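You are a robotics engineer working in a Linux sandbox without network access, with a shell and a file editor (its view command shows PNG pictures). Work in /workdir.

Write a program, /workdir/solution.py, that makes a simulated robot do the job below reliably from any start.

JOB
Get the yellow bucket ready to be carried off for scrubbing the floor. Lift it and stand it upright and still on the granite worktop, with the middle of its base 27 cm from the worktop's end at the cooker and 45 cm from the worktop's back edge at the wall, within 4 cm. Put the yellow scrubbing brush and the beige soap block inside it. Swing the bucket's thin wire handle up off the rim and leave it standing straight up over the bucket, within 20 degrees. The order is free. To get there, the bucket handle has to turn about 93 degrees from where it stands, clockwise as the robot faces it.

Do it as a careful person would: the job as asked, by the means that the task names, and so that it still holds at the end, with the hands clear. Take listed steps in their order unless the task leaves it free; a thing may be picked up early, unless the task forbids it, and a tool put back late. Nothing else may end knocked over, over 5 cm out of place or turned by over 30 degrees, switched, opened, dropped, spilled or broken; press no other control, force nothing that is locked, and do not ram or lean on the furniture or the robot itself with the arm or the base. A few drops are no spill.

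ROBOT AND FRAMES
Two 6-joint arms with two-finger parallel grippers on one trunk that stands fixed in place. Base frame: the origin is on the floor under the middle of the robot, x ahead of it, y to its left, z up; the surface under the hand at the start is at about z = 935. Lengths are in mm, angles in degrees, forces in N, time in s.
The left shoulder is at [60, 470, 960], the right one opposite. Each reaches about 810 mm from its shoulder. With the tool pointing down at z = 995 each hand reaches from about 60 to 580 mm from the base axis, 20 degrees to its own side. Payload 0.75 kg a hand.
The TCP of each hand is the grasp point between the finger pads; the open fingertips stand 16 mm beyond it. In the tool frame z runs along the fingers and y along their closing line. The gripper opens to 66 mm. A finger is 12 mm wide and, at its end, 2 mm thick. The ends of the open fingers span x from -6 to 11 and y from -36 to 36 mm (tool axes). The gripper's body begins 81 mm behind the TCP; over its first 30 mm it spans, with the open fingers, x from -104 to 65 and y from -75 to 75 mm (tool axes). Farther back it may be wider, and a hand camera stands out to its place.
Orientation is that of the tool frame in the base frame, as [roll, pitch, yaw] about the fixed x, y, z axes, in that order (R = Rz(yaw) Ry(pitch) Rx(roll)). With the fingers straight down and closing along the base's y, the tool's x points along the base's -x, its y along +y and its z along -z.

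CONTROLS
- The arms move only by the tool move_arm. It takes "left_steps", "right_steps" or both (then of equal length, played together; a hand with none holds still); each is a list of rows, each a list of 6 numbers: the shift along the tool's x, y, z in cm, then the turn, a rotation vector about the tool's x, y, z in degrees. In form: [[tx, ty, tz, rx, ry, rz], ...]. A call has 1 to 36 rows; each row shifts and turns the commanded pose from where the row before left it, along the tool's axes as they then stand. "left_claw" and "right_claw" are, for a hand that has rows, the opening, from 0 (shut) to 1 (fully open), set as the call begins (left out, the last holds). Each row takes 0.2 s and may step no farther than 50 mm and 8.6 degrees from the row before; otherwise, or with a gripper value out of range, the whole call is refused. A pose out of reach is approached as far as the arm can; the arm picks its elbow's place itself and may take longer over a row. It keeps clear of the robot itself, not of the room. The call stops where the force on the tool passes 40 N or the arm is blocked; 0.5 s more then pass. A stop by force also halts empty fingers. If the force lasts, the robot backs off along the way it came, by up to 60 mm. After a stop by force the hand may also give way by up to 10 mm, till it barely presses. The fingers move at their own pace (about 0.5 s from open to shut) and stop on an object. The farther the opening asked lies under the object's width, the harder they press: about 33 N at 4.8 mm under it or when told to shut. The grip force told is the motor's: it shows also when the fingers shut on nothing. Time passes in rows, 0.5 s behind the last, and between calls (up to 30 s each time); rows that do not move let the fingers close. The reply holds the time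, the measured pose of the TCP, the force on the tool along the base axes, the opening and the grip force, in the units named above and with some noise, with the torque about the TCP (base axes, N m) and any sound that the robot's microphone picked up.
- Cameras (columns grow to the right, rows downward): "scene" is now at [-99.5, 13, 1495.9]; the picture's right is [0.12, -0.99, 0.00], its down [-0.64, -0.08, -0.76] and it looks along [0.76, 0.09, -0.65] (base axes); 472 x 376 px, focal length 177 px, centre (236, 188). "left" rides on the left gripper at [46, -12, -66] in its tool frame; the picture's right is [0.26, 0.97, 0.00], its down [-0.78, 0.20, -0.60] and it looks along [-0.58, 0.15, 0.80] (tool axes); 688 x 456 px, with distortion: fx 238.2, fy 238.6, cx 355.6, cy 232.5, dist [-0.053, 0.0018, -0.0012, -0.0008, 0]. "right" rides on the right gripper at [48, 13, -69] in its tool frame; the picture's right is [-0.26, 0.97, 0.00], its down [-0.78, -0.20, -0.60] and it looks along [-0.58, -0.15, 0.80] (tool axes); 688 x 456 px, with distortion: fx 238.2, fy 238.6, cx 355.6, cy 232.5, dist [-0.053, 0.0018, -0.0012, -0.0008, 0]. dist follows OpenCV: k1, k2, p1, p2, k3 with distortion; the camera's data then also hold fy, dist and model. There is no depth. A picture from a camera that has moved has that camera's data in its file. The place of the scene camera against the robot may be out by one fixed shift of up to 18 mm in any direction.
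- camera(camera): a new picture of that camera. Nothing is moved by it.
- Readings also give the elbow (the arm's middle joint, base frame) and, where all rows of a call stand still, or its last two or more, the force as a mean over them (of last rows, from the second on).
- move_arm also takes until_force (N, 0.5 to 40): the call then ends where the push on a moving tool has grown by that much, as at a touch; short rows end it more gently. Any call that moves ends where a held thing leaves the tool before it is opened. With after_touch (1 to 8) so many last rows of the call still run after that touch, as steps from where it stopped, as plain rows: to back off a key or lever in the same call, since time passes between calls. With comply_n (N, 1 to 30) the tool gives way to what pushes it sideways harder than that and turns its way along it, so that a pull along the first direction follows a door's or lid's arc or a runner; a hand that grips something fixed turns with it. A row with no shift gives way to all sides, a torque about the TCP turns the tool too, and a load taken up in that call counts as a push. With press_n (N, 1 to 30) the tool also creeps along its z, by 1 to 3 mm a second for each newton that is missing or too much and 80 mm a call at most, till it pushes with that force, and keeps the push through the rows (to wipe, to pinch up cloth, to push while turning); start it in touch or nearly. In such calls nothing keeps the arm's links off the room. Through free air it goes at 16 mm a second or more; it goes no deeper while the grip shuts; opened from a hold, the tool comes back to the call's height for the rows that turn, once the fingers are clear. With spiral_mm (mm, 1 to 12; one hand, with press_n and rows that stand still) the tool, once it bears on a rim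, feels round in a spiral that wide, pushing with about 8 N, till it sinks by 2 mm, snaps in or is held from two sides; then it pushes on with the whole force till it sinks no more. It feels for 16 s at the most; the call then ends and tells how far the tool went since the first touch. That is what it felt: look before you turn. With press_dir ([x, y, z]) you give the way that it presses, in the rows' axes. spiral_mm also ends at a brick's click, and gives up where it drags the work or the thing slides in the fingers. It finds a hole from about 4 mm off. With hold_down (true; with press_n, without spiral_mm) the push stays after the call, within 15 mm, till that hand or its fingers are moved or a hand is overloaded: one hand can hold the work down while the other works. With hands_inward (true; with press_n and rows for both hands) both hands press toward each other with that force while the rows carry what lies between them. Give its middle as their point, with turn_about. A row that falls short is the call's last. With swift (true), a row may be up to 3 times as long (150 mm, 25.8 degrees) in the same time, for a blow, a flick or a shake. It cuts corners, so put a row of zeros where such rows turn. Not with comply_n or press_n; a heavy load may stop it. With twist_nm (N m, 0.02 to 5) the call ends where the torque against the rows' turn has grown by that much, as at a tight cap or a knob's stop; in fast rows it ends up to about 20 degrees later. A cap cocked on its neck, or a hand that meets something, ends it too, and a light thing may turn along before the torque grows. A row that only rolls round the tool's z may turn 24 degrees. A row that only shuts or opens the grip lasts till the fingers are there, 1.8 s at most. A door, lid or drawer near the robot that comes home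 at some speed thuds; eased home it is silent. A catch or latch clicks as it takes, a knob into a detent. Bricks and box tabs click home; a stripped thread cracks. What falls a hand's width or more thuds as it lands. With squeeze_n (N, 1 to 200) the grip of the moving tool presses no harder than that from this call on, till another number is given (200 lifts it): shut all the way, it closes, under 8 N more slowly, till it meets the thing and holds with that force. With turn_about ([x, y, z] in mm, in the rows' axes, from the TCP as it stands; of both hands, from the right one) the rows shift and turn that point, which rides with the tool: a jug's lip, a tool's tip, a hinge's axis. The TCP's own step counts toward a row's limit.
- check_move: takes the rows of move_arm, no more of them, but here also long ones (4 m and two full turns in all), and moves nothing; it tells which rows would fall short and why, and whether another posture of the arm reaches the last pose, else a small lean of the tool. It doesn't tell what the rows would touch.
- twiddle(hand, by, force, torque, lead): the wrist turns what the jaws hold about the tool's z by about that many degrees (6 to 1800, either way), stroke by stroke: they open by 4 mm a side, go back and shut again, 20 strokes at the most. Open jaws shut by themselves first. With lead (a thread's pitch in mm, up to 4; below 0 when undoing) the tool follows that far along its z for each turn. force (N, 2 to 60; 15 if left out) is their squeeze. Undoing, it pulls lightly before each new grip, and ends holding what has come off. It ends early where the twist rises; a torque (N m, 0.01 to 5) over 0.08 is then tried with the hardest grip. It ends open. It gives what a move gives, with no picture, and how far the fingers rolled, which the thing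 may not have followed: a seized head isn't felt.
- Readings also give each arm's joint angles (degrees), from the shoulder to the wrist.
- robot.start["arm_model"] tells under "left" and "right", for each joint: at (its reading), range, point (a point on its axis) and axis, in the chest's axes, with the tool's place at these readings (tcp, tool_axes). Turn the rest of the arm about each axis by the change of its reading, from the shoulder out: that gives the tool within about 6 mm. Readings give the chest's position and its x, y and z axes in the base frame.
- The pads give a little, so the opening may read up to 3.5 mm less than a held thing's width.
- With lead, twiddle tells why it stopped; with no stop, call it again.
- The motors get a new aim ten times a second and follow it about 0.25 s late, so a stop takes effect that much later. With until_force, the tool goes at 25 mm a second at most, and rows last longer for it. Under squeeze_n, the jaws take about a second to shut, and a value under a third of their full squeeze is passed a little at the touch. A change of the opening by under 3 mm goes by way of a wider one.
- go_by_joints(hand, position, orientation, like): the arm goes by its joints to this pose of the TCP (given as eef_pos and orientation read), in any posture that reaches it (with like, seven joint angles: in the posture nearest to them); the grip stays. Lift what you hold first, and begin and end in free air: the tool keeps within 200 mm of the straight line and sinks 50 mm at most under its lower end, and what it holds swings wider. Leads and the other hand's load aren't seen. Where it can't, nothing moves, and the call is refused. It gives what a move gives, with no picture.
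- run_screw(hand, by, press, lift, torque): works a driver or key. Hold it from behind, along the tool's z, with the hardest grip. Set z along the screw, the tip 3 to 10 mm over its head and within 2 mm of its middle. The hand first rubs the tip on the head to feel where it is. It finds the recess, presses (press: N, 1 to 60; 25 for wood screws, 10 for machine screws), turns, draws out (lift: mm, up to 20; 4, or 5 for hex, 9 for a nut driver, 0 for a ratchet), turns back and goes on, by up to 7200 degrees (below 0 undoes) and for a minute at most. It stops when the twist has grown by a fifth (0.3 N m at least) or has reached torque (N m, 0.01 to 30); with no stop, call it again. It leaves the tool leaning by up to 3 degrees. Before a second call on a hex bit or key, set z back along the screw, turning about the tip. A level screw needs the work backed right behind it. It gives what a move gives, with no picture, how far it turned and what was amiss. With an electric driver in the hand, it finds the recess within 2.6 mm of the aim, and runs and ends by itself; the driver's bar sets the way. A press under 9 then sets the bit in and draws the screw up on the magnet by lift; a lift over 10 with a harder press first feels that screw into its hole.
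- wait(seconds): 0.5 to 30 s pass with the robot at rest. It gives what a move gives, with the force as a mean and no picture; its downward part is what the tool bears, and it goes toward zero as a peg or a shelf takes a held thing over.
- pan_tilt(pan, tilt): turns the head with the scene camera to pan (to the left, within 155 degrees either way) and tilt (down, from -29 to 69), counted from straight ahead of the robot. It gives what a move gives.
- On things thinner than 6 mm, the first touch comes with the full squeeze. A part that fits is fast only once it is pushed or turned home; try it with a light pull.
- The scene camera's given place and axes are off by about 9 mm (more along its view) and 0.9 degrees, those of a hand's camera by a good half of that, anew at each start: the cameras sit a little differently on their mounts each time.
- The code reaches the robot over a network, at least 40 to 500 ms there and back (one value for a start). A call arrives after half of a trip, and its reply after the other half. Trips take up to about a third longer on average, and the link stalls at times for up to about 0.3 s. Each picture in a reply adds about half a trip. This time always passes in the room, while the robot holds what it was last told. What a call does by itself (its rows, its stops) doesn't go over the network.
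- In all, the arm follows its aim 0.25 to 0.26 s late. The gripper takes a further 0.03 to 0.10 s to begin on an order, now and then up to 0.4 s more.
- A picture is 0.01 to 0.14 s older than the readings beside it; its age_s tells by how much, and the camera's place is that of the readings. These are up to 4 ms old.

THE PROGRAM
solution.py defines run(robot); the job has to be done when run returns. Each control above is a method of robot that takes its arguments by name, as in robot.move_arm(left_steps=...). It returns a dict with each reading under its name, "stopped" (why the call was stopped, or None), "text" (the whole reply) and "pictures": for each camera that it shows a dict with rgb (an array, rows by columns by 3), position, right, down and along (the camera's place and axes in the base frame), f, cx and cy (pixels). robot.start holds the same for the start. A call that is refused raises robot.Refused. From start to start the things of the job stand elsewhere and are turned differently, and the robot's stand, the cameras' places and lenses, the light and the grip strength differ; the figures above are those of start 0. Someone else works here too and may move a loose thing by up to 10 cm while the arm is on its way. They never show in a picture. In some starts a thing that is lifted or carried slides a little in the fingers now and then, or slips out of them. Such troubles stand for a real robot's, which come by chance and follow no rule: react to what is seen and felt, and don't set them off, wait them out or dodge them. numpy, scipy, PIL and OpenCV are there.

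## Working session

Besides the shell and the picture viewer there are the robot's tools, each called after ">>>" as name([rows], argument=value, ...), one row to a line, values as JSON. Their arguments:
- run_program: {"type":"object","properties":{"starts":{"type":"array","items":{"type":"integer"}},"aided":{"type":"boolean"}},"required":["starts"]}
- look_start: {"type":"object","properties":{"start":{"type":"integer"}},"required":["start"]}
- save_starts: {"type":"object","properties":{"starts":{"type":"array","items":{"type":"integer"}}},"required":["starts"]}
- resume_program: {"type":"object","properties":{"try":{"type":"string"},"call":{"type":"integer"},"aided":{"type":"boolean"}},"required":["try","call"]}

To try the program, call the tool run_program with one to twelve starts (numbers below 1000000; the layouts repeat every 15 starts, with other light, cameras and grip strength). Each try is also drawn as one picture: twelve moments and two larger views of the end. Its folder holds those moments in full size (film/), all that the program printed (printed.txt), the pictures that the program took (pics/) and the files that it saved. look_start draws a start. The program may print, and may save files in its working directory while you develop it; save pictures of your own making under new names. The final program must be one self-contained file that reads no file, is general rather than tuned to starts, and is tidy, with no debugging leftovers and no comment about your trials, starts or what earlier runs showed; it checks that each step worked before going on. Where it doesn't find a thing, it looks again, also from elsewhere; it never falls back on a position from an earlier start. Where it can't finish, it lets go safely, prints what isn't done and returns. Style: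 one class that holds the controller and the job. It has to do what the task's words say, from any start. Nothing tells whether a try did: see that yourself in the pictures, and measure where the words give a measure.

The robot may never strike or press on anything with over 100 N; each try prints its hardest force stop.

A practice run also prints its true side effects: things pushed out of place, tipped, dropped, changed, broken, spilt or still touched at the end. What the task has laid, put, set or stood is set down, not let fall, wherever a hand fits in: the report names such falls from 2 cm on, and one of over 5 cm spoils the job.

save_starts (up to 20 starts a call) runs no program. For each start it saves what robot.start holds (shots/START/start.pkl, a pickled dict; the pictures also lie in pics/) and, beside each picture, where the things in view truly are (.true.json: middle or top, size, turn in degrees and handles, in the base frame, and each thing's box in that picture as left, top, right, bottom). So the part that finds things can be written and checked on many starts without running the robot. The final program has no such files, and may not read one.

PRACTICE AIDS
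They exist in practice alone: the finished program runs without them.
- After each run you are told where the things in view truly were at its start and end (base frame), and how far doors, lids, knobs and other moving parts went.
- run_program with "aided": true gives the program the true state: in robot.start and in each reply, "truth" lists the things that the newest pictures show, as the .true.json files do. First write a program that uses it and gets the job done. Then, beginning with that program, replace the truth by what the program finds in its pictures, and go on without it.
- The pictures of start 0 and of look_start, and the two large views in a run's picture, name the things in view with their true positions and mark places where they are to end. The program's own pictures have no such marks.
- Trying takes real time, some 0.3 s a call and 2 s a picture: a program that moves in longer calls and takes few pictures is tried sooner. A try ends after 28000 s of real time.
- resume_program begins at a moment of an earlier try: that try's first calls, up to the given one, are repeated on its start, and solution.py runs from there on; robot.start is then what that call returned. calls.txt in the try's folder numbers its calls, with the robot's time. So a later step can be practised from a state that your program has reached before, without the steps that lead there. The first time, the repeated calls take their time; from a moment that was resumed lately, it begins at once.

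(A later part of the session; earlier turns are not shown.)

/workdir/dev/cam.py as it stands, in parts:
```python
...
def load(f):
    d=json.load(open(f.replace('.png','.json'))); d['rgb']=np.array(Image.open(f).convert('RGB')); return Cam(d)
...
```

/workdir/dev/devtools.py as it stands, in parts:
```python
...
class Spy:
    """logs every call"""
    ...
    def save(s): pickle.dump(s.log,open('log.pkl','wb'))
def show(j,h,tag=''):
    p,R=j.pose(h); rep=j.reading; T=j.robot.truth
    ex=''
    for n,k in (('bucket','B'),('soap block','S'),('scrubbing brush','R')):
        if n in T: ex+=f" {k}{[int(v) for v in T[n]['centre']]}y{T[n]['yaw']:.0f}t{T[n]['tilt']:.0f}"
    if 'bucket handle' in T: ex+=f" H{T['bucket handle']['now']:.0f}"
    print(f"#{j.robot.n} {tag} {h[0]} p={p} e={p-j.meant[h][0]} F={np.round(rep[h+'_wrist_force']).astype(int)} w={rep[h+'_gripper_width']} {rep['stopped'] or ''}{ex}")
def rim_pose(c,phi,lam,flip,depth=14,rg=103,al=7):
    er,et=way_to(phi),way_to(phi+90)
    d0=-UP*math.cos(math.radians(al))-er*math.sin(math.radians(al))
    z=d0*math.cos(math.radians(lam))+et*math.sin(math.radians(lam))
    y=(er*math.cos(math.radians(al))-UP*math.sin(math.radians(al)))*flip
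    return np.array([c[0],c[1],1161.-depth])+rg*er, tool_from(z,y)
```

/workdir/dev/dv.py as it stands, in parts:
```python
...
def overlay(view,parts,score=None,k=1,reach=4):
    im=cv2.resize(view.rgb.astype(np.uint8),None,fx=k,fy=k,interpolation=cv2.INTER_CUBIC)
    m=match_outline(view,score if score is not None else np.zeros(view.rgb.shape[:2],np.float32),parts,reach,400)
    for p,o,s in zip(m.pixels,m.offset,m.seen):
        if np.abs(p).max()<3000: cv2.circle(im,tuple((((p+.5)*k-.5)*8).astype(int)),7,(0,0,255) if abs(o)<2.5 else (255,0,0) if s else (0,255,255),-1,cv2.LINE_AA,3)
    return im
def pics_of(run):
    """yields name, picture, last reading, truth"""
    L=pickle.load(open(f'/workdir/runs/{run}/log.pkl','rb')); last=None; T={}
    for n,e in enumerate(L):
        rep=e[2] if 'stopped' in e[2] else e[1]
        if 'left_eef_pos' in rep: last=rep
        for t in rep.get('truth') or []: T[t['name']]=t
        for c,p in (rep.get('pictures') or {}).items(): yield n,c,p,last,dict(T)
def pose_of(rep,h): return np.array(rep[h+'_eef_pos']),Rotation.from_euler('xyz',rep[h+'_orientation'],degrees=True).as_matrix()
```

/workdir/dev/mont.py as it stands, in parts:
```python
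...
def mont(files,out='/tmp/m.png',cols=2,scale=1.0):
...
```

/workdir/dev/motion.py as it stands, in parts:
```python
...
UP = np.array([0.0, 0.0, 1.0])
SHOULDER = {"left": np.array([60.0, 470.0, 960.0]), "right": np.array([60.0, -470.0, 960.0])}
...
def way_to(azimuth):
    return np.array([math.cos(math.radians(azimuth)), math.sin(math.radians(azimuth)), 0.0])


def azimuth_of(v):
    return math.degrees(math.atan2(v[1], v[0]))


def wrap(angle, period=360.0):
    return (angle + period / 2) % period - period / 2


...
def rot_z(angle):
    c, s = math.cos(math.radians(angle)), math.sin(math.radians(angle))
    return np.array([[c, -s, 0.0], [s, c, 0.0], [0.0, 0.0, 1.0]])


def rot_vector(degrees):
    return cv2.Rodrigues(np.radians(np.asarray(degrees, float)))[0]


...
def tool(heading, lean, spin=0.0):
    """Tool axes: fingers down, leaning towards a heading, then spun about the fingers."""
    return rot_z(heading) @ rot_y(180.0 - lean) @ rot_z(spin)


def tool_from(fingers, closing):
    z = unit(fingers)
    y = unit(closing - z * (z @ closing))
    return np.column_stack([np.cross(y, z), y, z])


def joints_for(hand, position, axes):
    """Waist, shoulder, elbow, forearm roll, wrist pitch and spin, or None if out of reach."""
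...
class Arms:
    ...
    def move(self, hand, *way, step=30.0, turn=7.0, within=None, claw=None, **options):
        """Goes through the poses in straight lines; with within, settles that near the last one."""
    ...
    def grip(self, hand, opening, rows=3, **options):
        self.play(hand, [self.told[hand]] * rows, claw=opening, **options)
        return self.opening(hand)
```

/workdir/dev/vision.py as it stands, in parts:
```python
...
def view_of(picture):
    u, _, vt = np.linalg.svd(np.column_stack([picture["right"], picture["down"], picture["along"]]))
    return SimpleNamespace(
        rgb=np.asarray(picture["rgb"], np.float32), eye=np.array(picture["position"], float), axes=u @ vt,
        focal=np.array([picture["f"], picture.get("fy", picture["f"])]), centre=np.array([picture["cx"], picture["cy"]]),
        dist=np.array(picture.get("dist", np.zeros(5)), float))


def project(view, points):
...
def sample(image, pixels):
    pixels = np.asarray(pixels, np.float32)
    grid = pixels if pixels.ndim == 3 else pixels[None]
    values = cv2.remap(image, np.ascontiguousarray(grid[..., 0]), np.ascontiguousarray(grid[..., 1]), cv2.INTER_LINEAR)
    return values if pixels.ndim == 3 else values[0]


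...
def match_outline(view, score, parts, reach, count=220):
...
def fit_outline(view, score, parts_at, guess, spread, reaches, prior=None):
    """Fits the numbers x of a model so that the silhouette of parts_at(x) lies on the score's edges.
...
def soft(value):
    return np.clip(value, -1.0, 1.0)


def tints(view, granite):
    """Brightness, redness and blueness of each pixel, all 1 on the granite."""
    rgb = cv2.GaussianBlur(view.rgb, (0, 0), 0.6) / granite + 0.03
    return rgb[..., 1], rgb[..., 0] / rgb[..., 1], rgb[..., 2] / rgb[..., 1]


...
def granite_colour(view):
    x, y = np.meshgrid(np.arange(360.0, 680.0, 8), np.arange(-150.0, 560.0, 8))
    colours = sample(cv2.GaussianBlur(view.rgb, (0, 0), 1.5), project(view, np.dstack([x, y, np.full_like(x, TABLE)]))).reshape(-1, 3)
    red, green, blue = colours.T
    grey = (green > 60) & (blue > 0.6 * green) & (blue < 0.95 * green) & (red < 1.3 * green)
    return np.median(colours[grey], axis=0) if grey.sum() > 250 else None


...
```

View /tmp/m.png

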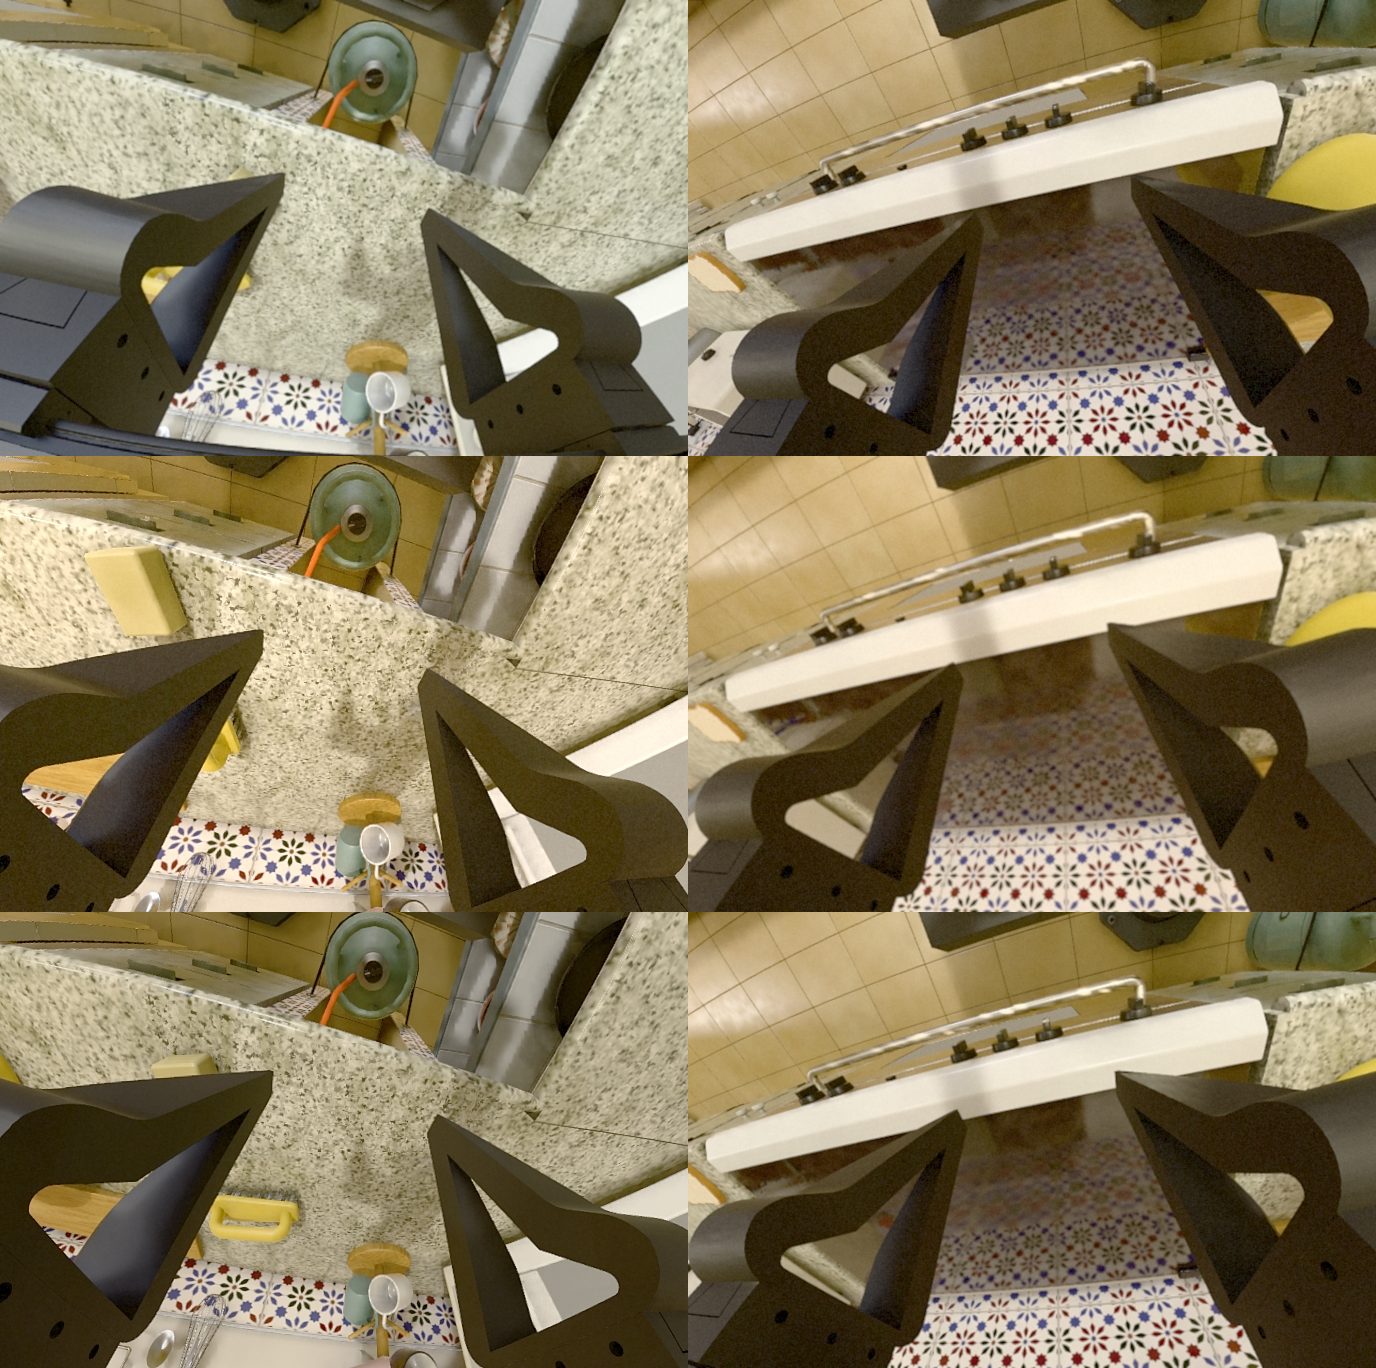

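```bash
cd /workdir/dev; cat > c1.py <<'E'
for f in ('motion','vision','devtools','dv'): exec(open(f+'.py').read())
ims=[]
for i in range(15):
    st=pickle.load(open(f'../shots/{i}/start.pkl','rb'))
    for c in ('left','right'):
        v=view_of(st['pictures'][c]); p,R=pose_of(st,c)
        print(i,c,R.T@(v.eye-p),np.round(R.T@v.axes[:,2],2),v.focal,st[c+'_gripper_width'])
        if i in (0,3,8,11):
          for s in (-1,1):
            x,z=np.meshgrid(np.arange(-30,50,.25),np.arange(30,-70,-.25))
            P=np.dstack([x,np.full_like(x,s*33),z])@R.T+p
            im=(255*(sample(v.rgb,project(v,P))/255)**0.5).astype(np.uint8).copy()
            for g in range(-30,50,10): im[:,int((g+30)*4)]=(255,0,0) if g==0 else (0,160,255)
            for g in range(30,-70,-10): im[int((30-g)*4)]=(255,0,0) if g==0 else (0,160,255)
            ims.append(im)
mont(ims,cols=4,scale=0.9)
E
python c1.py
```

```text
0 left [ 45.1 -12.6 -65.6] [-0.6  0.1  0.8] [238.2 238.6] 65.9
0 right [ 47.8  12.3 -69.6] [-0.6 -0.1  0.8] [238.2 238.6] 65.9
1 left [ 48.  -13.3 -68.5] [-0.6  0.1  0.8] [238.2 238.6] 66.1
1 right [ 47.7  12.7 -69.6] [-0.6 -0.1  0.8] [238.2 238.6] 66.1
2 left [ 47.5 -12.9 -68.6] [-0.6  0.1  0.8] [238.2 238.6] 66.0
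2 right [ 47.9  12.5 -69.4] [-0.6 -0.1  0.8] [238.2 238.6] 66.0
3 left [ 47.7 -13.  -68.6] [-0.6  0.1  0.8] [238.2 238.6] 66.0
3 right [ 48.   12.7 -69.7] [-0.6 -0.1  0.8] [238.2 238.6] 66.0
4 left [ 47.7 -12.2 -68.9] [-0.6  0.1  0.8] [238.2 238.6] 66.0
4 right [ 47.6  12.9 -69.7] [-0.6 -0.1  0.8] [238.2 238.6] 66.0
5 left [ 48.2 -12.7 -68.4] [-0.6  0.1  0.8] [238.2 238.6] 66.0
5 right [ 47.8  12.6 -69.7] [-0.6 -0.1  0.8] [238.2 238.6] 66.0
6 left [ 47.3 -12.7 -68.6] [-0.6  0.1  0.8] [238.2 238.6] 66.0
6 right [ 47.7  12.3 -70. ] [-0.6 -0.1  0.8] [238.2 238.6] 66.0
7 left [ 47.7 -13.2 -68.8] [-0.6  0.1  0.8] [238.2 238.6] 66.0
7 right [ 48.   12.5 -69.6] [-0.6 -0.1  0.8] [238.2 238.6] 66.0
8 left [ 47.  -12.7 -68.4] [-0.6  0.1  0.8] [238.2 238.6] 65.9
8 right [ 47.5  12.2 -69.8] [-0.6 -0.1  0.8] [238.2 238.6] 65.9
9 left [ 47.9 -13.1 -68.5] [-0.6  0.1  0.8] [238.2 238.6] 66.0
9 right [ 48.2  12.5 -69.8] [-0.6 -0.1  0.8] [238.2 238.6] 66.0
10 left [ 47.9 -12.  -68.4] [-0.6  0.1  0.8] [238.2 238.6] 66.1
10 right [ 47.3  12.7 -69.7] [-0.6 -0.1  0.8] [238.2 238.6] 66.1
11 left [ 49.4 -12.5 -67.5] [-0.6  0.1  0.8] [238.2 238.6] 66.0
11 right [ 47.8  12.6 -70. ] [-0.6 -0.1  0.8] [238.2 238.6] 66.0
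12 left [ 47.8 -12.3 -68.8] [-0.6  0.1  0.8] [238.2 238.6] 66.1
12 right [ 47.7  12.8 -69.5] [-0.6 -0.1  0.8] [238.2 238.6] 66.1
13 left [ 47.3 -12.5 -68.7] [-0.6  0.1  0.8] [238.2 238.6] 65.9
13 right [ 47.9  12.6 -69.8] [-0.6 -0.1  0.8] [238.2 238.6] 65.9
14 left [ 47.2 -12.9 -68.4] [-0.6  0.1  0.8] [238.2 238.6] 66.0
14 right [ 47.9  12.3 -69.5] [-0.6 -0.1  0.8] [238.2 238.6] 66.0
```

View /tmp/m.png

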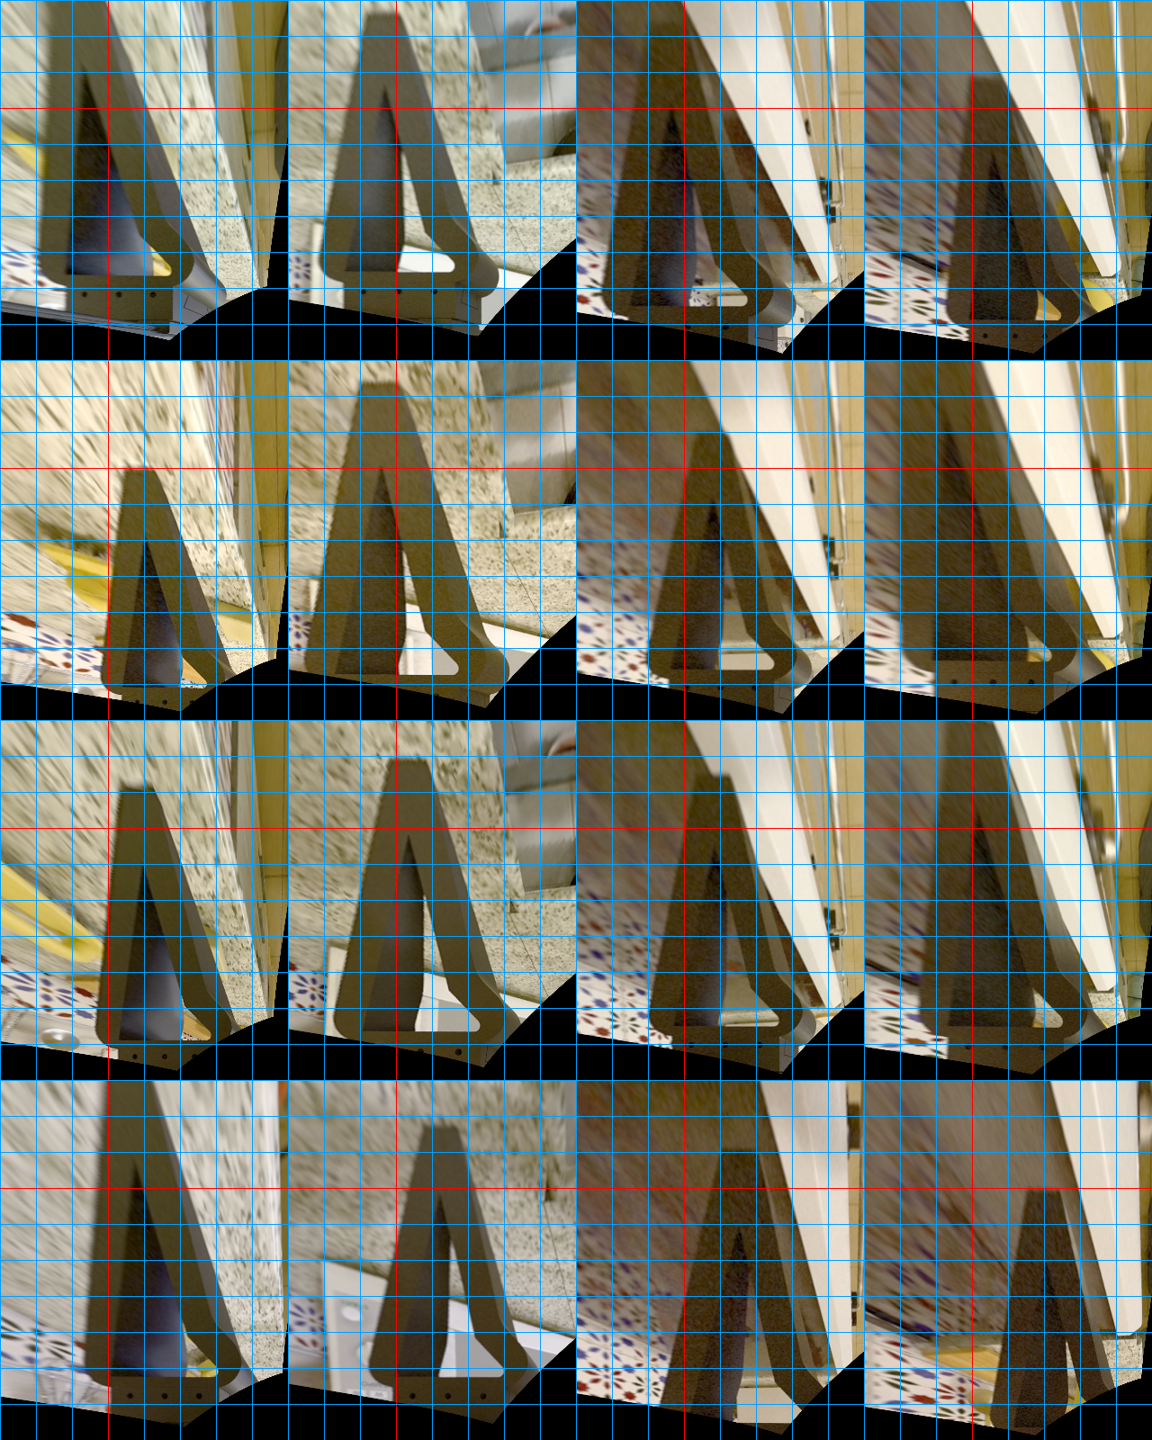

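```bash
cd /workdir/dev; cat > b2.py <<'E'
for f in ('motion','vision','devtools','dv'): exec(open(f+'.py').read())
def fingers(s,w):
    x0,x1,t,xb0,xb1,tb,xo1=s
    one=np.array([[x0,0,16],[x1,0,16],[x0,t,16],[x1,t,16],[xb0,0,-46],[xb1,0,-46],[xb0,tb,-46],[xo1,tb,-46]])+[0,w/2,0]
    return [one,one*[1,-1,1]]
def placed(parts,x,p,R,eye):
    E=rot_vector(x[3:6])
    return [((q-x[:3])@R.T+p-eye)@(R@E@R.T)+eye for q in parts]
def dark(v):
    l=cv2.medianBlur(v.tints[0],3)
    return soft((0.45-l)/0.2)
s0=s=np.array([-5,5,2,-15,24,18,24.])
data=[]
for i in range(15):
    st=pickle.load(open(f'../shots/{i}/start.pkl','rb')); v=view_of(st['pictures']['left']); v.tints=tints(v,granite_colour(v))
    data.append([i,v,dark(v),*pose_of(st,'left'),st['left_gripper_width']])
for run,i in (('003_start0',0),('006_start7',7)):
    for n,c,p,last,T in pics_of(run):
        if c=='left' and last and (run[2]=='3' and n in (12,14) or run[2]=='6' and n in (22,)):
            v=view_of(p); v.tints=tints(v,granite_colour(v)); data.append([i,v,dark(v),*pose_of(last,'left'),last['left_gripper_width']]); print(n,last['left_gripper_width'])
X=np.zeros((15,6))
for it in range(6):
    if it<3:
      for d in data[:15]:
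        X[d[0]],q,h=fit_outline(d[1],d[2],lambda x:placed(fingers(s,d[5]),x,d[3],d[4],d[1].eye),np.zeros(6),[4,4,4,.5,.5,.5],(40,24,14,8,4))
    ms=[match_outline(d[1],d[2],placed(fingers(s,d[5]),X[d[0]],d[3],d[4],d[1].eye),8 if it<3 else 4) for d in data]
    def res(z):
        out=[(z[:7]-s0)/4,(z[7:].reshape(15,6)/[3,3,3,.4,.4,.4]).ravel()]
        for d,m in zip(data,ms):
            x=z[7+6*d[0]:13+6*d[0]]; ok=~np.isnan(m.offset); C=np.vstack(placed(fingers(z[:7],d[5]),x,d[3],d[4],d[1].eye))
            P=C[m.a]+(C[m.b]-C[m.a])*m.share[:,None]
            out+=[(((project(d[1],P)-m.pixels)*m.normals).sum(1)-m.offset)[ok]*0.6]
        return np.concatenate(out)
    z=least_squares(res,np.r_[s,X.ravel()],loss='soft_l1',max_nfev=8).x; s=z[:7]; X=z[7:].reshape(15,6)
    print(s)
print(X.T); print(X.mean(0),X.std(0))
mont([overlay(d[1],placed(fingers(s,d[5]),X[d[0]],d[3],d[4],d[1].eye),d[2])[120:456,50:660] for d in data[:6]+data[15:]],cols=3,scale=0.9)
E
python b2.py
```

```text
12 65.9
14 0.0
22 55.0
[ -3.4   6.5   1.8 -14.3  24.   20.   21.9]
[ -3.4   6.5   1.8 -14.2  24.   20.4  21.6]
[ -3.3   6.4   1.9 -14.2  24.   20.6  21.4]
[ -3.6   6.3   1.4 -14.1  24.   20.9  21.2]
[ -3.7   6.2   1.3 -14.1  24.   20.9  21.2]
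[ -3.7   6.2   1.2 -14.1  24.   21.   21.1]
[[  6.7   4.1   2.5   1.4   1.3   2.   -5.3  -2.3  -3.    1.   -9.7  -7.7   5.1  -4.4  -0.5]
 [  3.3   4.    6.6   6.4   3.9   3.3   4.    4.7   3.9   2.9   2.8   1.3   6.3   6.    2.9]
 [-14.1  -4.6  -2.1   0.6  -3.9  -7.6   2.2  -3.6  -1.   -5.8   8.3  -6.2  -9.6  -1.    3.5]
 [  1.9   0.8   0.7   0.8   1.2   1.6   1.6   1.9   1.4   1.4   0.2   1.8   0.6   1.4   1.8]
 [  0.5   0.1   0.9  -0.1   0.3   0.3  -0.6   0.2  -0.3  -0.2  -0.5  -0.5   0.4  -0.3  -0.1]
 [  1.3   0.6   0.6   0.6   1.5   0.9   0.6   0.2   0.    0.8   0.9   0.5   0.1   0.6   1.4]]
[-0.6  4.2 -3.   1.3 -0.   0.7] [4.6 1.5 5.4 0.5 0.4 0.4]
```

View /tmp/m.png

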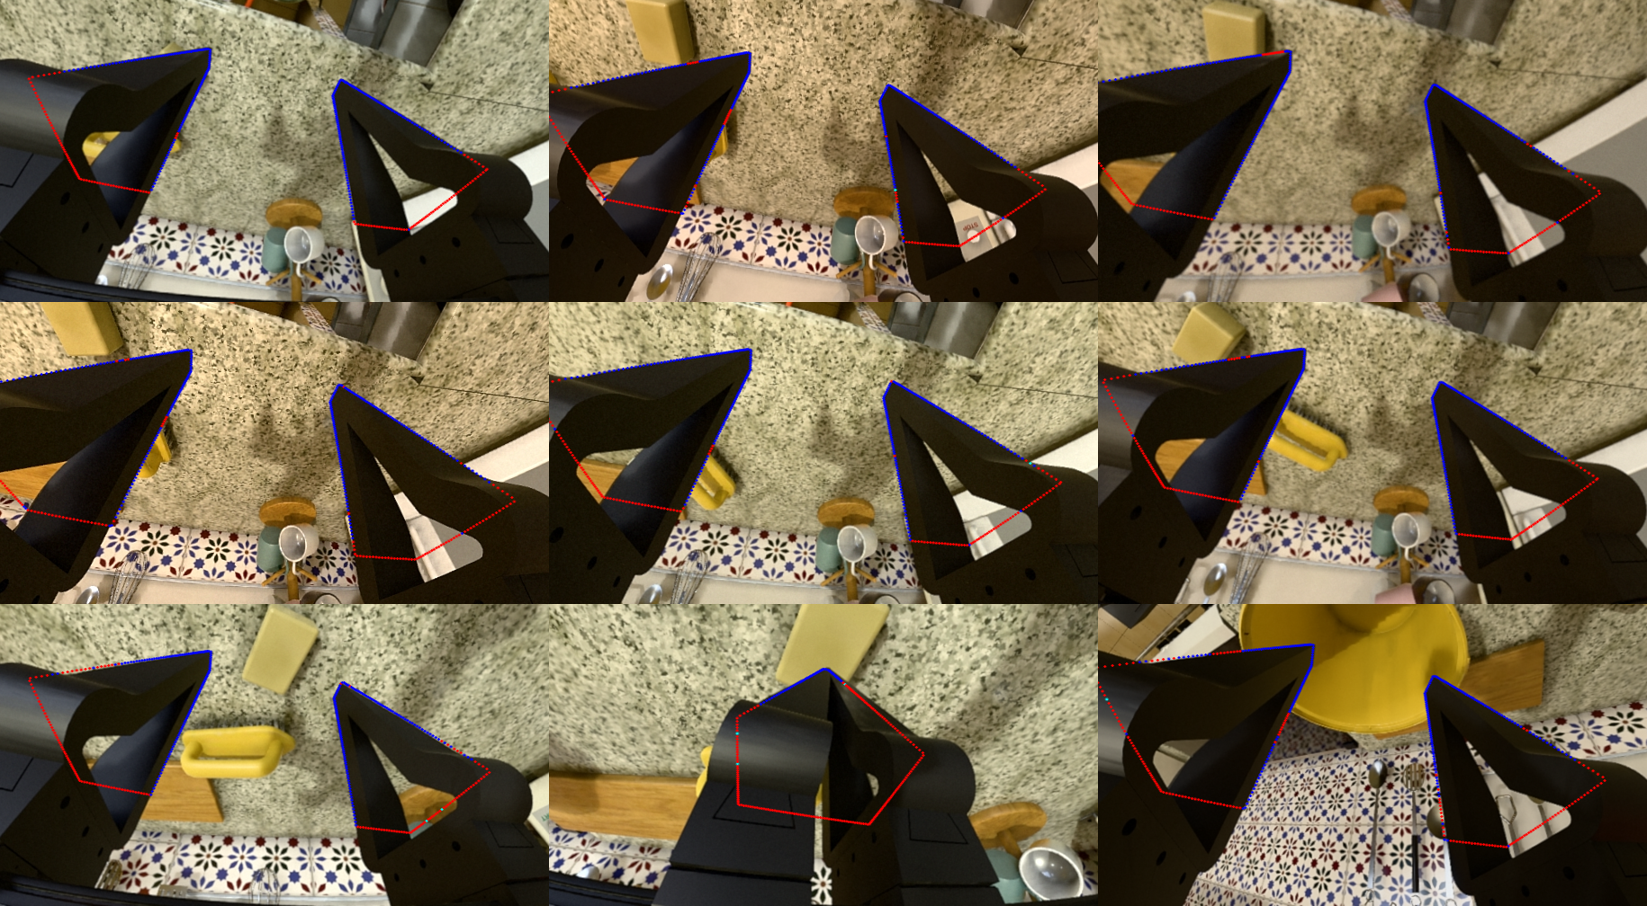

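```bash
cd /workdir/dev; cat > b2.py <<'E'
for f in ('motion','vision','devtools','dv'): exec(open(f+'.py').read())
def fingers(s,w):
    x0,x1,t,xb0,xb1,tb,xo1,gb,g0=s
    one=np.array([[x0,0,16],[x1,0,16],[x0,t,16],[x1,t,16],[xb0,gb,-42],[xb1,gb,-42],[xb0,tb,-42],[xo1,tb,-42]])+[0,w/2+g0,0]
    return [one,one*[1,-1,1]]
def placed(parts,x,p,R,eye):
    E=rot_vector(x[3:6])
    return [((q-x[:3])@R.T+p-eye)@(R@E@R.T)+eye for q in parts]
def dark(v):
    l=cv2.medianBlur(v.tints[0],3)
    return soft((0.45-l)/0.2)
s0=s=np.array([-5,5,2,-14,22,18,22.,3,0]); ns=len(s)
data=[]
for i in range(15):
    st=pickle.load(open(f'../shots/{i}/start.pkl','rb')); v=view_of(st['pictures']['left']); v.tints=tints(v,granite_colour(v))
    data.append([i,v,dark(v),*pose_of(st,'left'),st['left_gripper_width']])
for run,i in (('003_start0',0),('006_start7',7)):
    for n,c,p,last,T in pics_of(run):
        if c=='left' and last and (run[2]=='3' and n in (12,14) or run[2]=='6' and n in (22,)):
            v=view_of(p); v.tints=tints(v,granite_colour(v)); data.append([i,v,dark(v),*pose_of(last,'left'),last['left_gripper_width']]); print(n,last['left_gripper_width'])
X=np.zeros((15,6))
for it in range(7):
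    if it<3:
      for d in data[:15]:
        X[d[0]],q,h=fit_outline(d[1],d[2],lambda x:placed(fingers(s,d[5]),x,d[3],d[4],d[1].eye),np.zeros(6),[4,4,4,.5,.5,.5],(40,24,14,8,4))
    ms=[match_outline(d[1],d[2],placed(fingers(s,d[5]),X[d[0]],d[3],d[4],d[1].eye),12 if it<4 else 4) for d in data]
    def res(z):
        out=[(z[:ns]-s0)/4,(z[ns:].reshape(15,6)/[3,3,3,.4,.4,.4]).ravel()]
        for k,(d,m) in enumerate(zip(data,ms)):
            x=z[ns+6*d[0]:ns+6+6*d[0]]; ok=~np.isnan(m.offset); C=np.vstack(placed(fingers(z[:ns],d[5]),x,d[3],d[4],d[1].eye))
            P=C[m.a]+(C[m.b]-C[m.a])*m.share[:,None]
            out+=[(((project(d[1],P)-m.pixels)*m.normals).sum(1)-m.offset)[ok]*(0.4 if k<15 else 1)]
        return np.concatenate(out)
    z=least_squares(res,np.r_[s,X.ravel()],loss='soft_l1',max_nfev=8).x; s=z[:ns]; X=z[ns:].reshape(15,6)
    print(s)
print(X.T); print(X.mean(0),X.std(0))
mont([overlay(d[1],placed(fingers(s,d[5]),X[d[0]],d[3],d[4],d[1].eye),d[2])[120:456,50:660] for d in data[:3]+data[15:]],cols=3,scale=0.9)
E
python b2.py
```

```text
12 65.9
14 0.0
22 55.0
[ -4.5   5.6   1.  -20.   19.   21.6  19.    3.    1.2]
[ -5.1   4.9   0.9 -25.9  55.2  23.4  17.6   5.4   1.3]
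[ -2.6   4.2   2.  -26.5  53.8  23.   22.2   6.7  -0.1]
[ -2.4   4.9   2.  -26.6  51.5  23.3  24.3   6.8  -0.3]
[ -3.2   4.3   2.  -26.3  51.3  24.5  22.8   6.7  -0.2]
[ -3.4   4.4   2.  -26.1  50.1  24.4  24.5   6.5  -0.2]
[ -3.3   4.6   2.  -26.3  50.   23.7  25.8   6.6  -0.2]
[[  6.8   5.1   2.4   1.    1.2   2.   -6.6  -3.   -3.9   1.1 -11.4  -8.8   7.4  -5.7  -1.6]
 [ -4.2   1.4   3.5   3.9  -0.8  -1.7   0.7  -0.8   1.2  -1.1   0.3  -2.5   4.7   2.8  -0.6]
 [ -1.6  -1.3  -2.7   0.9  -1.2  -4.8   3.6  -2.9  -1.2  -0.9   8.6  -4.7   2.4  -1.8   1.5]
 [ -1.2  -0.3  -0.7  -0.5  -0.9  -0.4  -0.2  -0.5  -0.1  -0.3  -1.   -0.3  -0.4  -0.1  -0.2]
 [  1.7  -0.2   0.4   0.1  -0.1   0.    0.1   0.3   0.2  -0.    0.2  -0.1   0.2   0.2   0.4]
 [ -1.3   0.1  -0.1   0.1   0.2  -0.5  -0.   -1.3  -0.2  -0.2   0.5   0.1  -0.1  -0.2   0.9]]
[-0.9  0.4 -0.4 -0.5  0.2 -0.1] [5.4 2.4 3.3 0.3 0.4 0.5]
```

View /tmp/m.png

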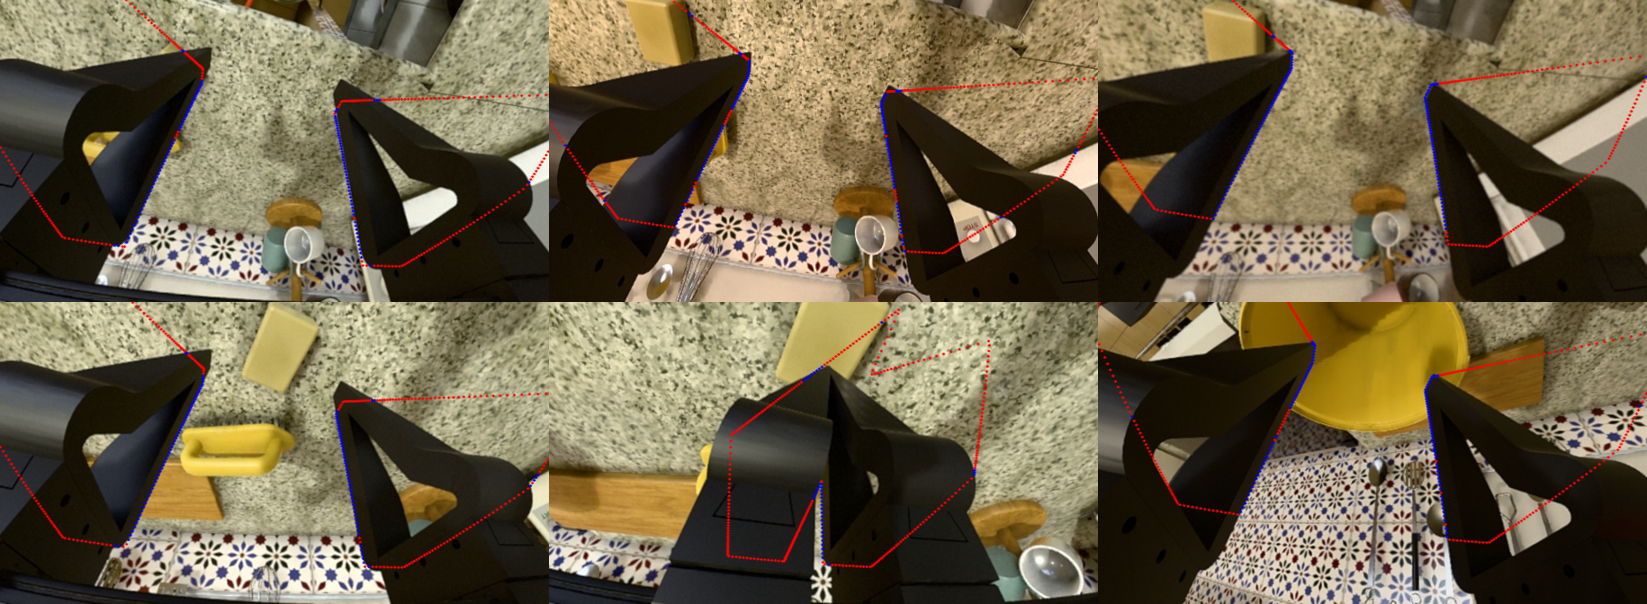

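```bash
cd /workdir/dev; cat > c2.py <<'E'
import json
for i in range(15):
    T={t['name']:t for c in ('scene','left','right') for t in json.load(open(f'../shots/{i}/pics/000_{c}.true.json'))['things']}
    g=T['far worktop']['top']; G=(g[0]-10,g[1]-120)
    r=lambda n:(int(T[n]['centre'][0]-G[0]),int(T[n]['centre'][1]-G[1]),int(T[n]['yaw']))
    b=r('bucket')
    print(i,G,'B',b[:2],'H',(b[2]-90)%360,'S',r('soap block'),'R',r('scrubbing brush'))
E
python c2.py
```

```text
0 (500.0, 50.0) B (-30, -190) H 90 S (-61, 294, -25) R (75, 237, 91)
1 (450.0, 50.0) B (93, -134) H 180 S (-65, 205, -176) R (93, 260, -1)
2 (500.0, 50.0) B (23, -95) H 196 S (-114, 305, 180) R (79, 239, -34)
3 (500.0, 50.0) B (-21, -172) H 1 S (-127, 215, -164) R (27, 280, -162)
4 (500.0, 50.0) B (3, -148) H 350 S (-17, 218, -42) R (152, 286, 25)
5 (500.0, 50.0) B (-13, -97) H 277 S (-94, 212, 145) R (48, 360, 62)
6 (450.0, 0.0) B (52, -136) H 350 S (-31, 319, -143) R (121, 310, -116)
7 (450.0, 100.0) B (-69, -135) H 346 S (-136, 233, -60) R (55, 362, 56)
8 (500.0, 50.0) B (-10, -112) H 345 S (-71, 248, 18) R (131, 322, -77)
9 (500.0, 50.0) B (-36, -130) H 262 S (-59, 245, -79) R (160, 267, -172)
10 (450.0, 50.0) B (29, -105) H 110 S (-79, 209, -159) R (157, 341, -151)
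11 (450.0, 0.0) B (60, -76) H 181 S (73, 306, -146) R (78, 191, 164)
12 (450.0, 100.0) B (26, -178) H 278 S (-119, 286, -42) R (70, 309, 161)
13 (450.0, 50.0) B (29, -164) H 99 S (-115, 283, -179) R (41, 313, 79)
14 (500.0, 100.0) B (-20, -169) H 0 S (-108, 209, 84) R (30, 224, 20)
```

```bash
cd /workdir/dev; cat > e5.py <<'E'
def run(robot):
    robot=Spy(robot); j=Arms(robot); T=robot.truth
    def look(*cs):
        for c in cs: robot.camera(camera=c)
    def B(): return np.array([*T['bucket']['centre'][:2],0])
    try:
        g=T['far worktop']['top']; G=np.array([g[0]-10,g[1]-120,0]); S=G+[-70,55,0]
        for h,p in (('left',[400,470,1120.]),('right',[420,-40,1330.])):
            j.move(h,(np.array(p),tool(0,0) if h=='left' else tool(50,70)))
            for w in (66,40,20,0):
                j.grip(h,w,4); look(h)
        h='right'; j.move(h,(np.array([300,-300,1250.]),tool(30,30)),claw=50)
        c=B(); fl=1 if rim_pose(c,-160,-50,1)[1][2,0]<0 else -1
        p,R=rim_pose(c,-160,-50,fl,depth=17)
        j.move(h,(p-R[:,2]*100+UP*40,R),(p-R[:,2]*60,R),within=3,claw=50); look(h)
        j.move(h,(p,R),step=15,within=3)
        j.grip(h,0,4); show(j,h,'shut')
        j.move(h,(p+UP*35,R),step=10,within=4); show(j,h,'lift')
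        p2,R2=rim_pose(S,-160,-50,fl,depth=17)
        j.move(h,(p2+UP*35,R2),step=15,within=4)
        j.move(h,(p2,R2),step=6,within=3)
        j.grip(h,50,4); show(j,h,'open')
        j.move(h,(p2-R2[:,2]*80,R2),(np.array([300,-300,1230.]),tool(30,30))); look('scene')
        h='left'
        a=azimuth_of(B()-SHOULDER[h]); u=way_to(a)
        print('d',np.linalg.norm((B()-SHOULDER[h])[:2]))
        for name,lean,up,z in (('soap block',15,17,994),('scrubbing brush',15,35,1075)):
            s=np.array(T[name]['centre']); yaw=T[name]['yaw']; b=azimuth_of(s-SHOULDER[h]); yaw=b+wrap(yaw-b,180)
            R=tool(yaw,lean); p=s+UP*up
            j.move(h,(p-R[:,2]*130,R),within=3,claw=66); look(h)
            j.move(h,(p-R[:,2]*80,R),within=3); look(h)
            j.move(h,(p-R[:,2]*40,R),within=2); look(h)
            j.move(h,(p,R),step=10,within=2); look(h)
            j.grip(h,0,4); show(j,h,'shut'); look(h)
            j.move(h,(p+UP*60,R)); look(h)
            j.move(h,(np.array([*p[:2],1270.])-way_to(b)*40,tool(yaw,30)),(B()-u*60+UP*1280,tool(a,45))); look(h)
            j.move(h,(B()+u*5+UP*1200,tool(a,35)),within=4); look(h,'scene'); show(j,h,'over')
            j.move(h,(B()+u*5+UP*1120,tool(a,22)),step=15,within=4); look(h); show(j,h,'in')
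            j.move(h,(B()+u*5+UP*(z+20),tool(a,lean)),step=10,within=3); show(j,h,'in')
            j.move(h,(B()+u*5+UP*z,tool(a,lean)),step=5); look(h,'scene'); show(j,h,'down')
            j.grip(h,66 if up<20 else 45,4); look(h); show(j,h,'open')
            j.move(h,(B()+u*5+UP*1120,tool(a,22)),(B()+u*5+UP*1200,tool(a,35)),(B()-u*60+UP*1250,tool(a,45))); look(h); show(j,h,'out')
            j.move(h,(B()-u*200+UP*1250,tool(a,30)),claw=66)
        th=T['bucket']['yaw']-90; e=way_to(th); piv=B()+UP*1145
        def hook(ang,lean,w,s,gap=0):
            z=-UP*math.cos(math.radians(lean))-e*math.sin(math.radians(lean)); n=UP*math.sin(math.radians(lean))-e*math.cos(math.radians(lean))
            gc=piv+117*(e*math.sin(math.radians(ang))+UP*math.cos(math.radians(ang)))
            return gc+(s-16)*z+(w/2-7-gap)*n, tool_from(z,n)
        print('hook',th,joints_for(h,*hook(93,50,66,11)),joints_for(h,*hook(0,70,66,16)))
        j.move(h,hook(93,50,66,-60,13),within=3); look(h)
        j.move(h,hook(93,50,66,-25,13),within=2); look(h)
        j.move(h,hook(93,50,66,0,13),step=10,within=2); look(h,'scene'); show(j,h,'under')
        j.move(h,hook(93,50,66,11),hook(80,50,66,11),hook(70,50,66,13),hook(60,50,66,16),step=5); look(h); show(j,h,'60')
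        j.move(h,hook(60,50,66,16,15),step=5); robot.wait(seconds=3); look(h); show(j,h,'60 off')
        j.move(h,*[hook(x,50+(60-x)/4,66,16) for x in (60,50,40,30,20,10)],step=7); look(h); show(j,h,'10')
        j.move(h,hook(0,65,66,16),step=7,within=3); look(h,'scene'); show(j,h,'0')
        ang=T['bucket handle']['now']
        p,R=hook(ang,75,14,18)
        j.move(h,(p,R),step=10,within=2); look(h); show(j,h,'round')
        j.grip(h,0,4); show(j,h,'shut'); look(h)
        j.move(h,(p+UP*45,R),step=7); show(j,h,'lift'); look('scene')
        d=G-B(); Z=rot_z(wrap(azimuth_of(G-SHOULDER[h])-th-180)); p2=p+d
        j.move(h,(p2+UP*45,Z@R),step=10,turn=4); show(j,h,'carry'); look('scene')
        j.move(h,(p2,Z@R),step=5); show(j,h,'down')
        j.grip(h,50,4); show(j,h,'open'); look(h)
        j.move(h,(p2-Z@R[:,2]*90,Z@R)); robot.wait(seconds=3); look(h,'scene'); show(j,h,'end')
    finally:
        robot.save()
E
cat motion.py devtools.py e5.py > ../solution.py
```

```text
(no output)
```

>>> run_program(starts=[0], aided=true)

```text
start 0: the program ran to its end; ended at 171 s after 145 calls; force stops 1, the hardest at 40 N; side effects: none; picture: runs/007_start0/film.png
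truly, at the start (base frame, mm): bucket middle [470.0, -140.0, 1055.0], turned 180.0 degrees; far worktop top [510.0, 170.0, 949.0], turned -90.0 degrees; scrubbing brush middle [575.0, 287.0, 991.0], turned 91.0 degrees; soap block middle [439.0, 344.0, 968.0], turned -25.0 degrees; bucket handle middle [470.0, -34.0, 1139.0], turned to 93.0 degrees (shut 93.0, open -93.0); front left burner knob middle [318.0, -473.0, 832.0], turned to 0.0 degrees (shut 0.0, open 180.0); back left burner knob middle [318.0, -545.0, 832.0], turned to 0.0 degrees (shut 0.0, open 180.0); oven dial middle [318.0, -340.0, 832.0], turned to 0.0 degrees (shut 0.0, open 240.0); middle burner knob middle [318.0, -618.0, 832.0], turned to 0.0 degrees (shut 0.0, open 180.0); cooker glass lid middle [542.0, -675.0, 940.0], turned to -0.0 degrees (shut 0.0, open 90.0); oven light button middle [323.0, -750.0, 850.0], slid to -0.0 (shut 0.0, open 3.0)
truly, at the end (base frame, mm): bucket middle [395.0, -134.0, 1055.0], turned 178.0 degrees; far worktop top [510.0, 170.0, 949.0], turned -90.0 degrees; scrubbing brush middle [582.0, 294.0, 991.0], turned 90.0 degrees; soap block middle [468.0, 424.0, 968.0], turned -26.0 degrees; bucket handle middle [398.0, -28.0, 1139.0], turned to 93.0 degrees (shut 93.0, open -93.0); coffee cup middle [742.0, 636.0, 1196.0], turned 71.0 degrees; coffee cup middle [782.0, 625.0, 1049.0], turned 137.0 degrees; coffee cup middle [809.0, 634.0, 1175.0], turned -164.0 degrees; mug tree middle [780.0, 660.0, 1135.0], turned -65.0 degrees; coffee cup middle [764.0, 698.0, 1172.0], turned -58.0 degrees; balloon whisk middle [901.0, 315.0, 1207.0], turned -90.0 degrees; oven dial middle [318.0, -340.0, 832.0], turned to 0.0 degrees (shut 0.0, open 240.0); sauce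 spoon middle [900.0, 255.0, 1246.0], turned -90.0 degrees; front left burner knob middle [318.0, -473.0, 832.0], turned to 0.0 degrees (shut 0.0, open 180.0)
truly, parts that move: bucket handle turns from 93 (shut) to -93 (open) degrees: 93 at the start, 93 to 93 on the way, 93 at the end; front left burner knob turns from 0 (shut) to 180 (open) degrees: 0 at the start, 0 to 0 on the way, 0 at the end; back left burner knob turns from 0 (shut) to 180 (open) degrees: 0 at the start, 0 to 0 on the way, 0 at the end; oven dial turns from 0 (shut) to 240 (open) degrees: 0 at the start, 0 to 0 on the way, 0 at the end; middle burner knob turns from 0 (shut) to 180 (open) degrees: 0 at the start, 0 to 0 on the way, 0 at the end; cooker glass lid turns from 0 (shut) to 90 (open) degrees: -0 at the start, -0 to -0 on the way, -0 at the end; oven light button slides from 0 (shut) to 3 (open) mm: -0 at the start, -0 to -0 on the way, -0 at the end; microwave time dial turns from 0 (shut) to 330 (open) degrees: -0 at the start, -0 to -0 on the way, -0 at the end
.2 -0.4 -2.5] F=[-14  14 -10] w=0.0  B[412, -60, 1055]y171t0 S[468, 424, 968]y-26t0 R[582, 294, 991]y90t0 H93
#92 down l p=[ 426.    38.2 1087.9] e=[ 10.5 101.7  12.9] F=[-2  6  1] w=0.0  B[406, -108, 1055]y170t0 S[468, 424, 968]y-26t0 R[582, 294, 991]y90t0 H93
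#94 open l p=[ 425.2   37.3 1087.9] e=[  9.7 100.8  12.9] F=[-2  3  1] w=44.9  B[399, -125, 1055]y175t0 S[468, 424, 968]y-26t0 R[582, 294, 991]y90t0 H93
#96 out l p=[ 424.6   36.4 1087.8] e=[  68.   118.9 -162.2] F=[-3  6  0] w=44.9  B[399, -126, 1055]y175t0 S[468, 424, 968]y-26t0 R[582, 294, 991]y90t0 H93
hook 88.0 [-45.3  31.6  37.7 -35.3  74.7 134.9] None
#116 under l p=[ 435.6   93.2 1083.5] e=[ 36.4 106.5 -75.6] F=[-6  5 -5] w=65.9  B[395, -134, 1055]y178t0 S[468, 424, 968]y-26t0 R[582, 294, 991]y90t0 H93
#118 60 l p=[ 457.    79.5 1062.4] e=[  59.   128.9 -161. ] F=[-20  13  -8] w=65.9  B[395, -134, 1055]y178t0 S[468, 424, 968]y-26t0 R[582, 294, 991]y90t0 H93
#121 60 off l p=[ 453.8   87.4 1039.1] e=[  55.5  127.2 -172.8] F=[ 30 -19   9] w=65.9  B[395, -134, 1055]y178t0 S[468, 424, 968]y-26t0 R[582, 294, 991]y90t0 H93
#123 10 l p=[ 457.6   73.6 1065.4] e=[  62.3  199.3 -217.9] F=[ 4 -2  5] w=65.9  B[395, -134, 1055]y178t0 S[468, 424, 968]y-26t0 R[582, 294, 991]y90t0 H93
#126 0 l p=[ 456.1   52.8 1040. ] e=[  61.5  197.8 -245.6] F=[ 26 -17   7] w=65.9  B[395, -134, 1055]y178t0 S[468, 424, 968]y-26t0 R[582, 294, 991]y90t0 H93
#132 round l p=[415.1 202.3 997.1] e=[  16.1  221.5 -141.3] F=[2 0 5] w=65.9  B[395, -134, 1055]y178t0 S[468, 424, 968]y-26t0 R[582, 294, 991]y90t0 H93
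#133 shut l p=[414.4 203.2 994.5] e=[  15.4  222.4 -143.9] F=[-10   2  -1] w=0.0  B[395, -134, 1055]y178t0 S[468, 424, 968]y-26t0 R[582, 294, 991]y90t0 H93
#135 lift l p=[ 427.4  174.7 1053. ] e=[  28.4  193.9 -130.4] F=[-16   6  -5] w=0.0  B[395, -134, 1055]y178t0 S[468, 424, 968]y-26t0 R[582, 294, 991]y90t0 H93
#137 carry l p=[ 567.4  339.5 1081.3] e=[  63.4  174.7 -102.1] F=[ 2  0 -6] w=0.0  B[395, -134, 1055]y178t0 S[468, 424, 968]y-26t0 R[582, 294, 991]y90t0 H93
#139 down l p=[ 553.8  378.7 1029.1] e=[  49.8  213.9 -109.3] F=[18 -1  2] w=0.0  B[395, -134, 1055]y178t0 S[468, 424, 968]y-26t0 R[582, 294, 991]y90t0 H93
#140 open l p=[ 553.4  379.2 1028.8] e=[  49.4  214.4 -109.6] F=[16  0  1] w=50.0  B[395, -134, 1055]y178t0 S[468, 424, 968]y-26t0 R[582, 294, 991]y90t0 H93
#145 end l p=[ 519.7  408.3 1114.6] e=[ 78.6 183.4 -47.1] F=[ 0 -1 -8] w=50.0  B[395, -134, 1055]y178t0 S[468, 424, 968]y-26t0 R[582, 294, 991]y90t0 H93
```

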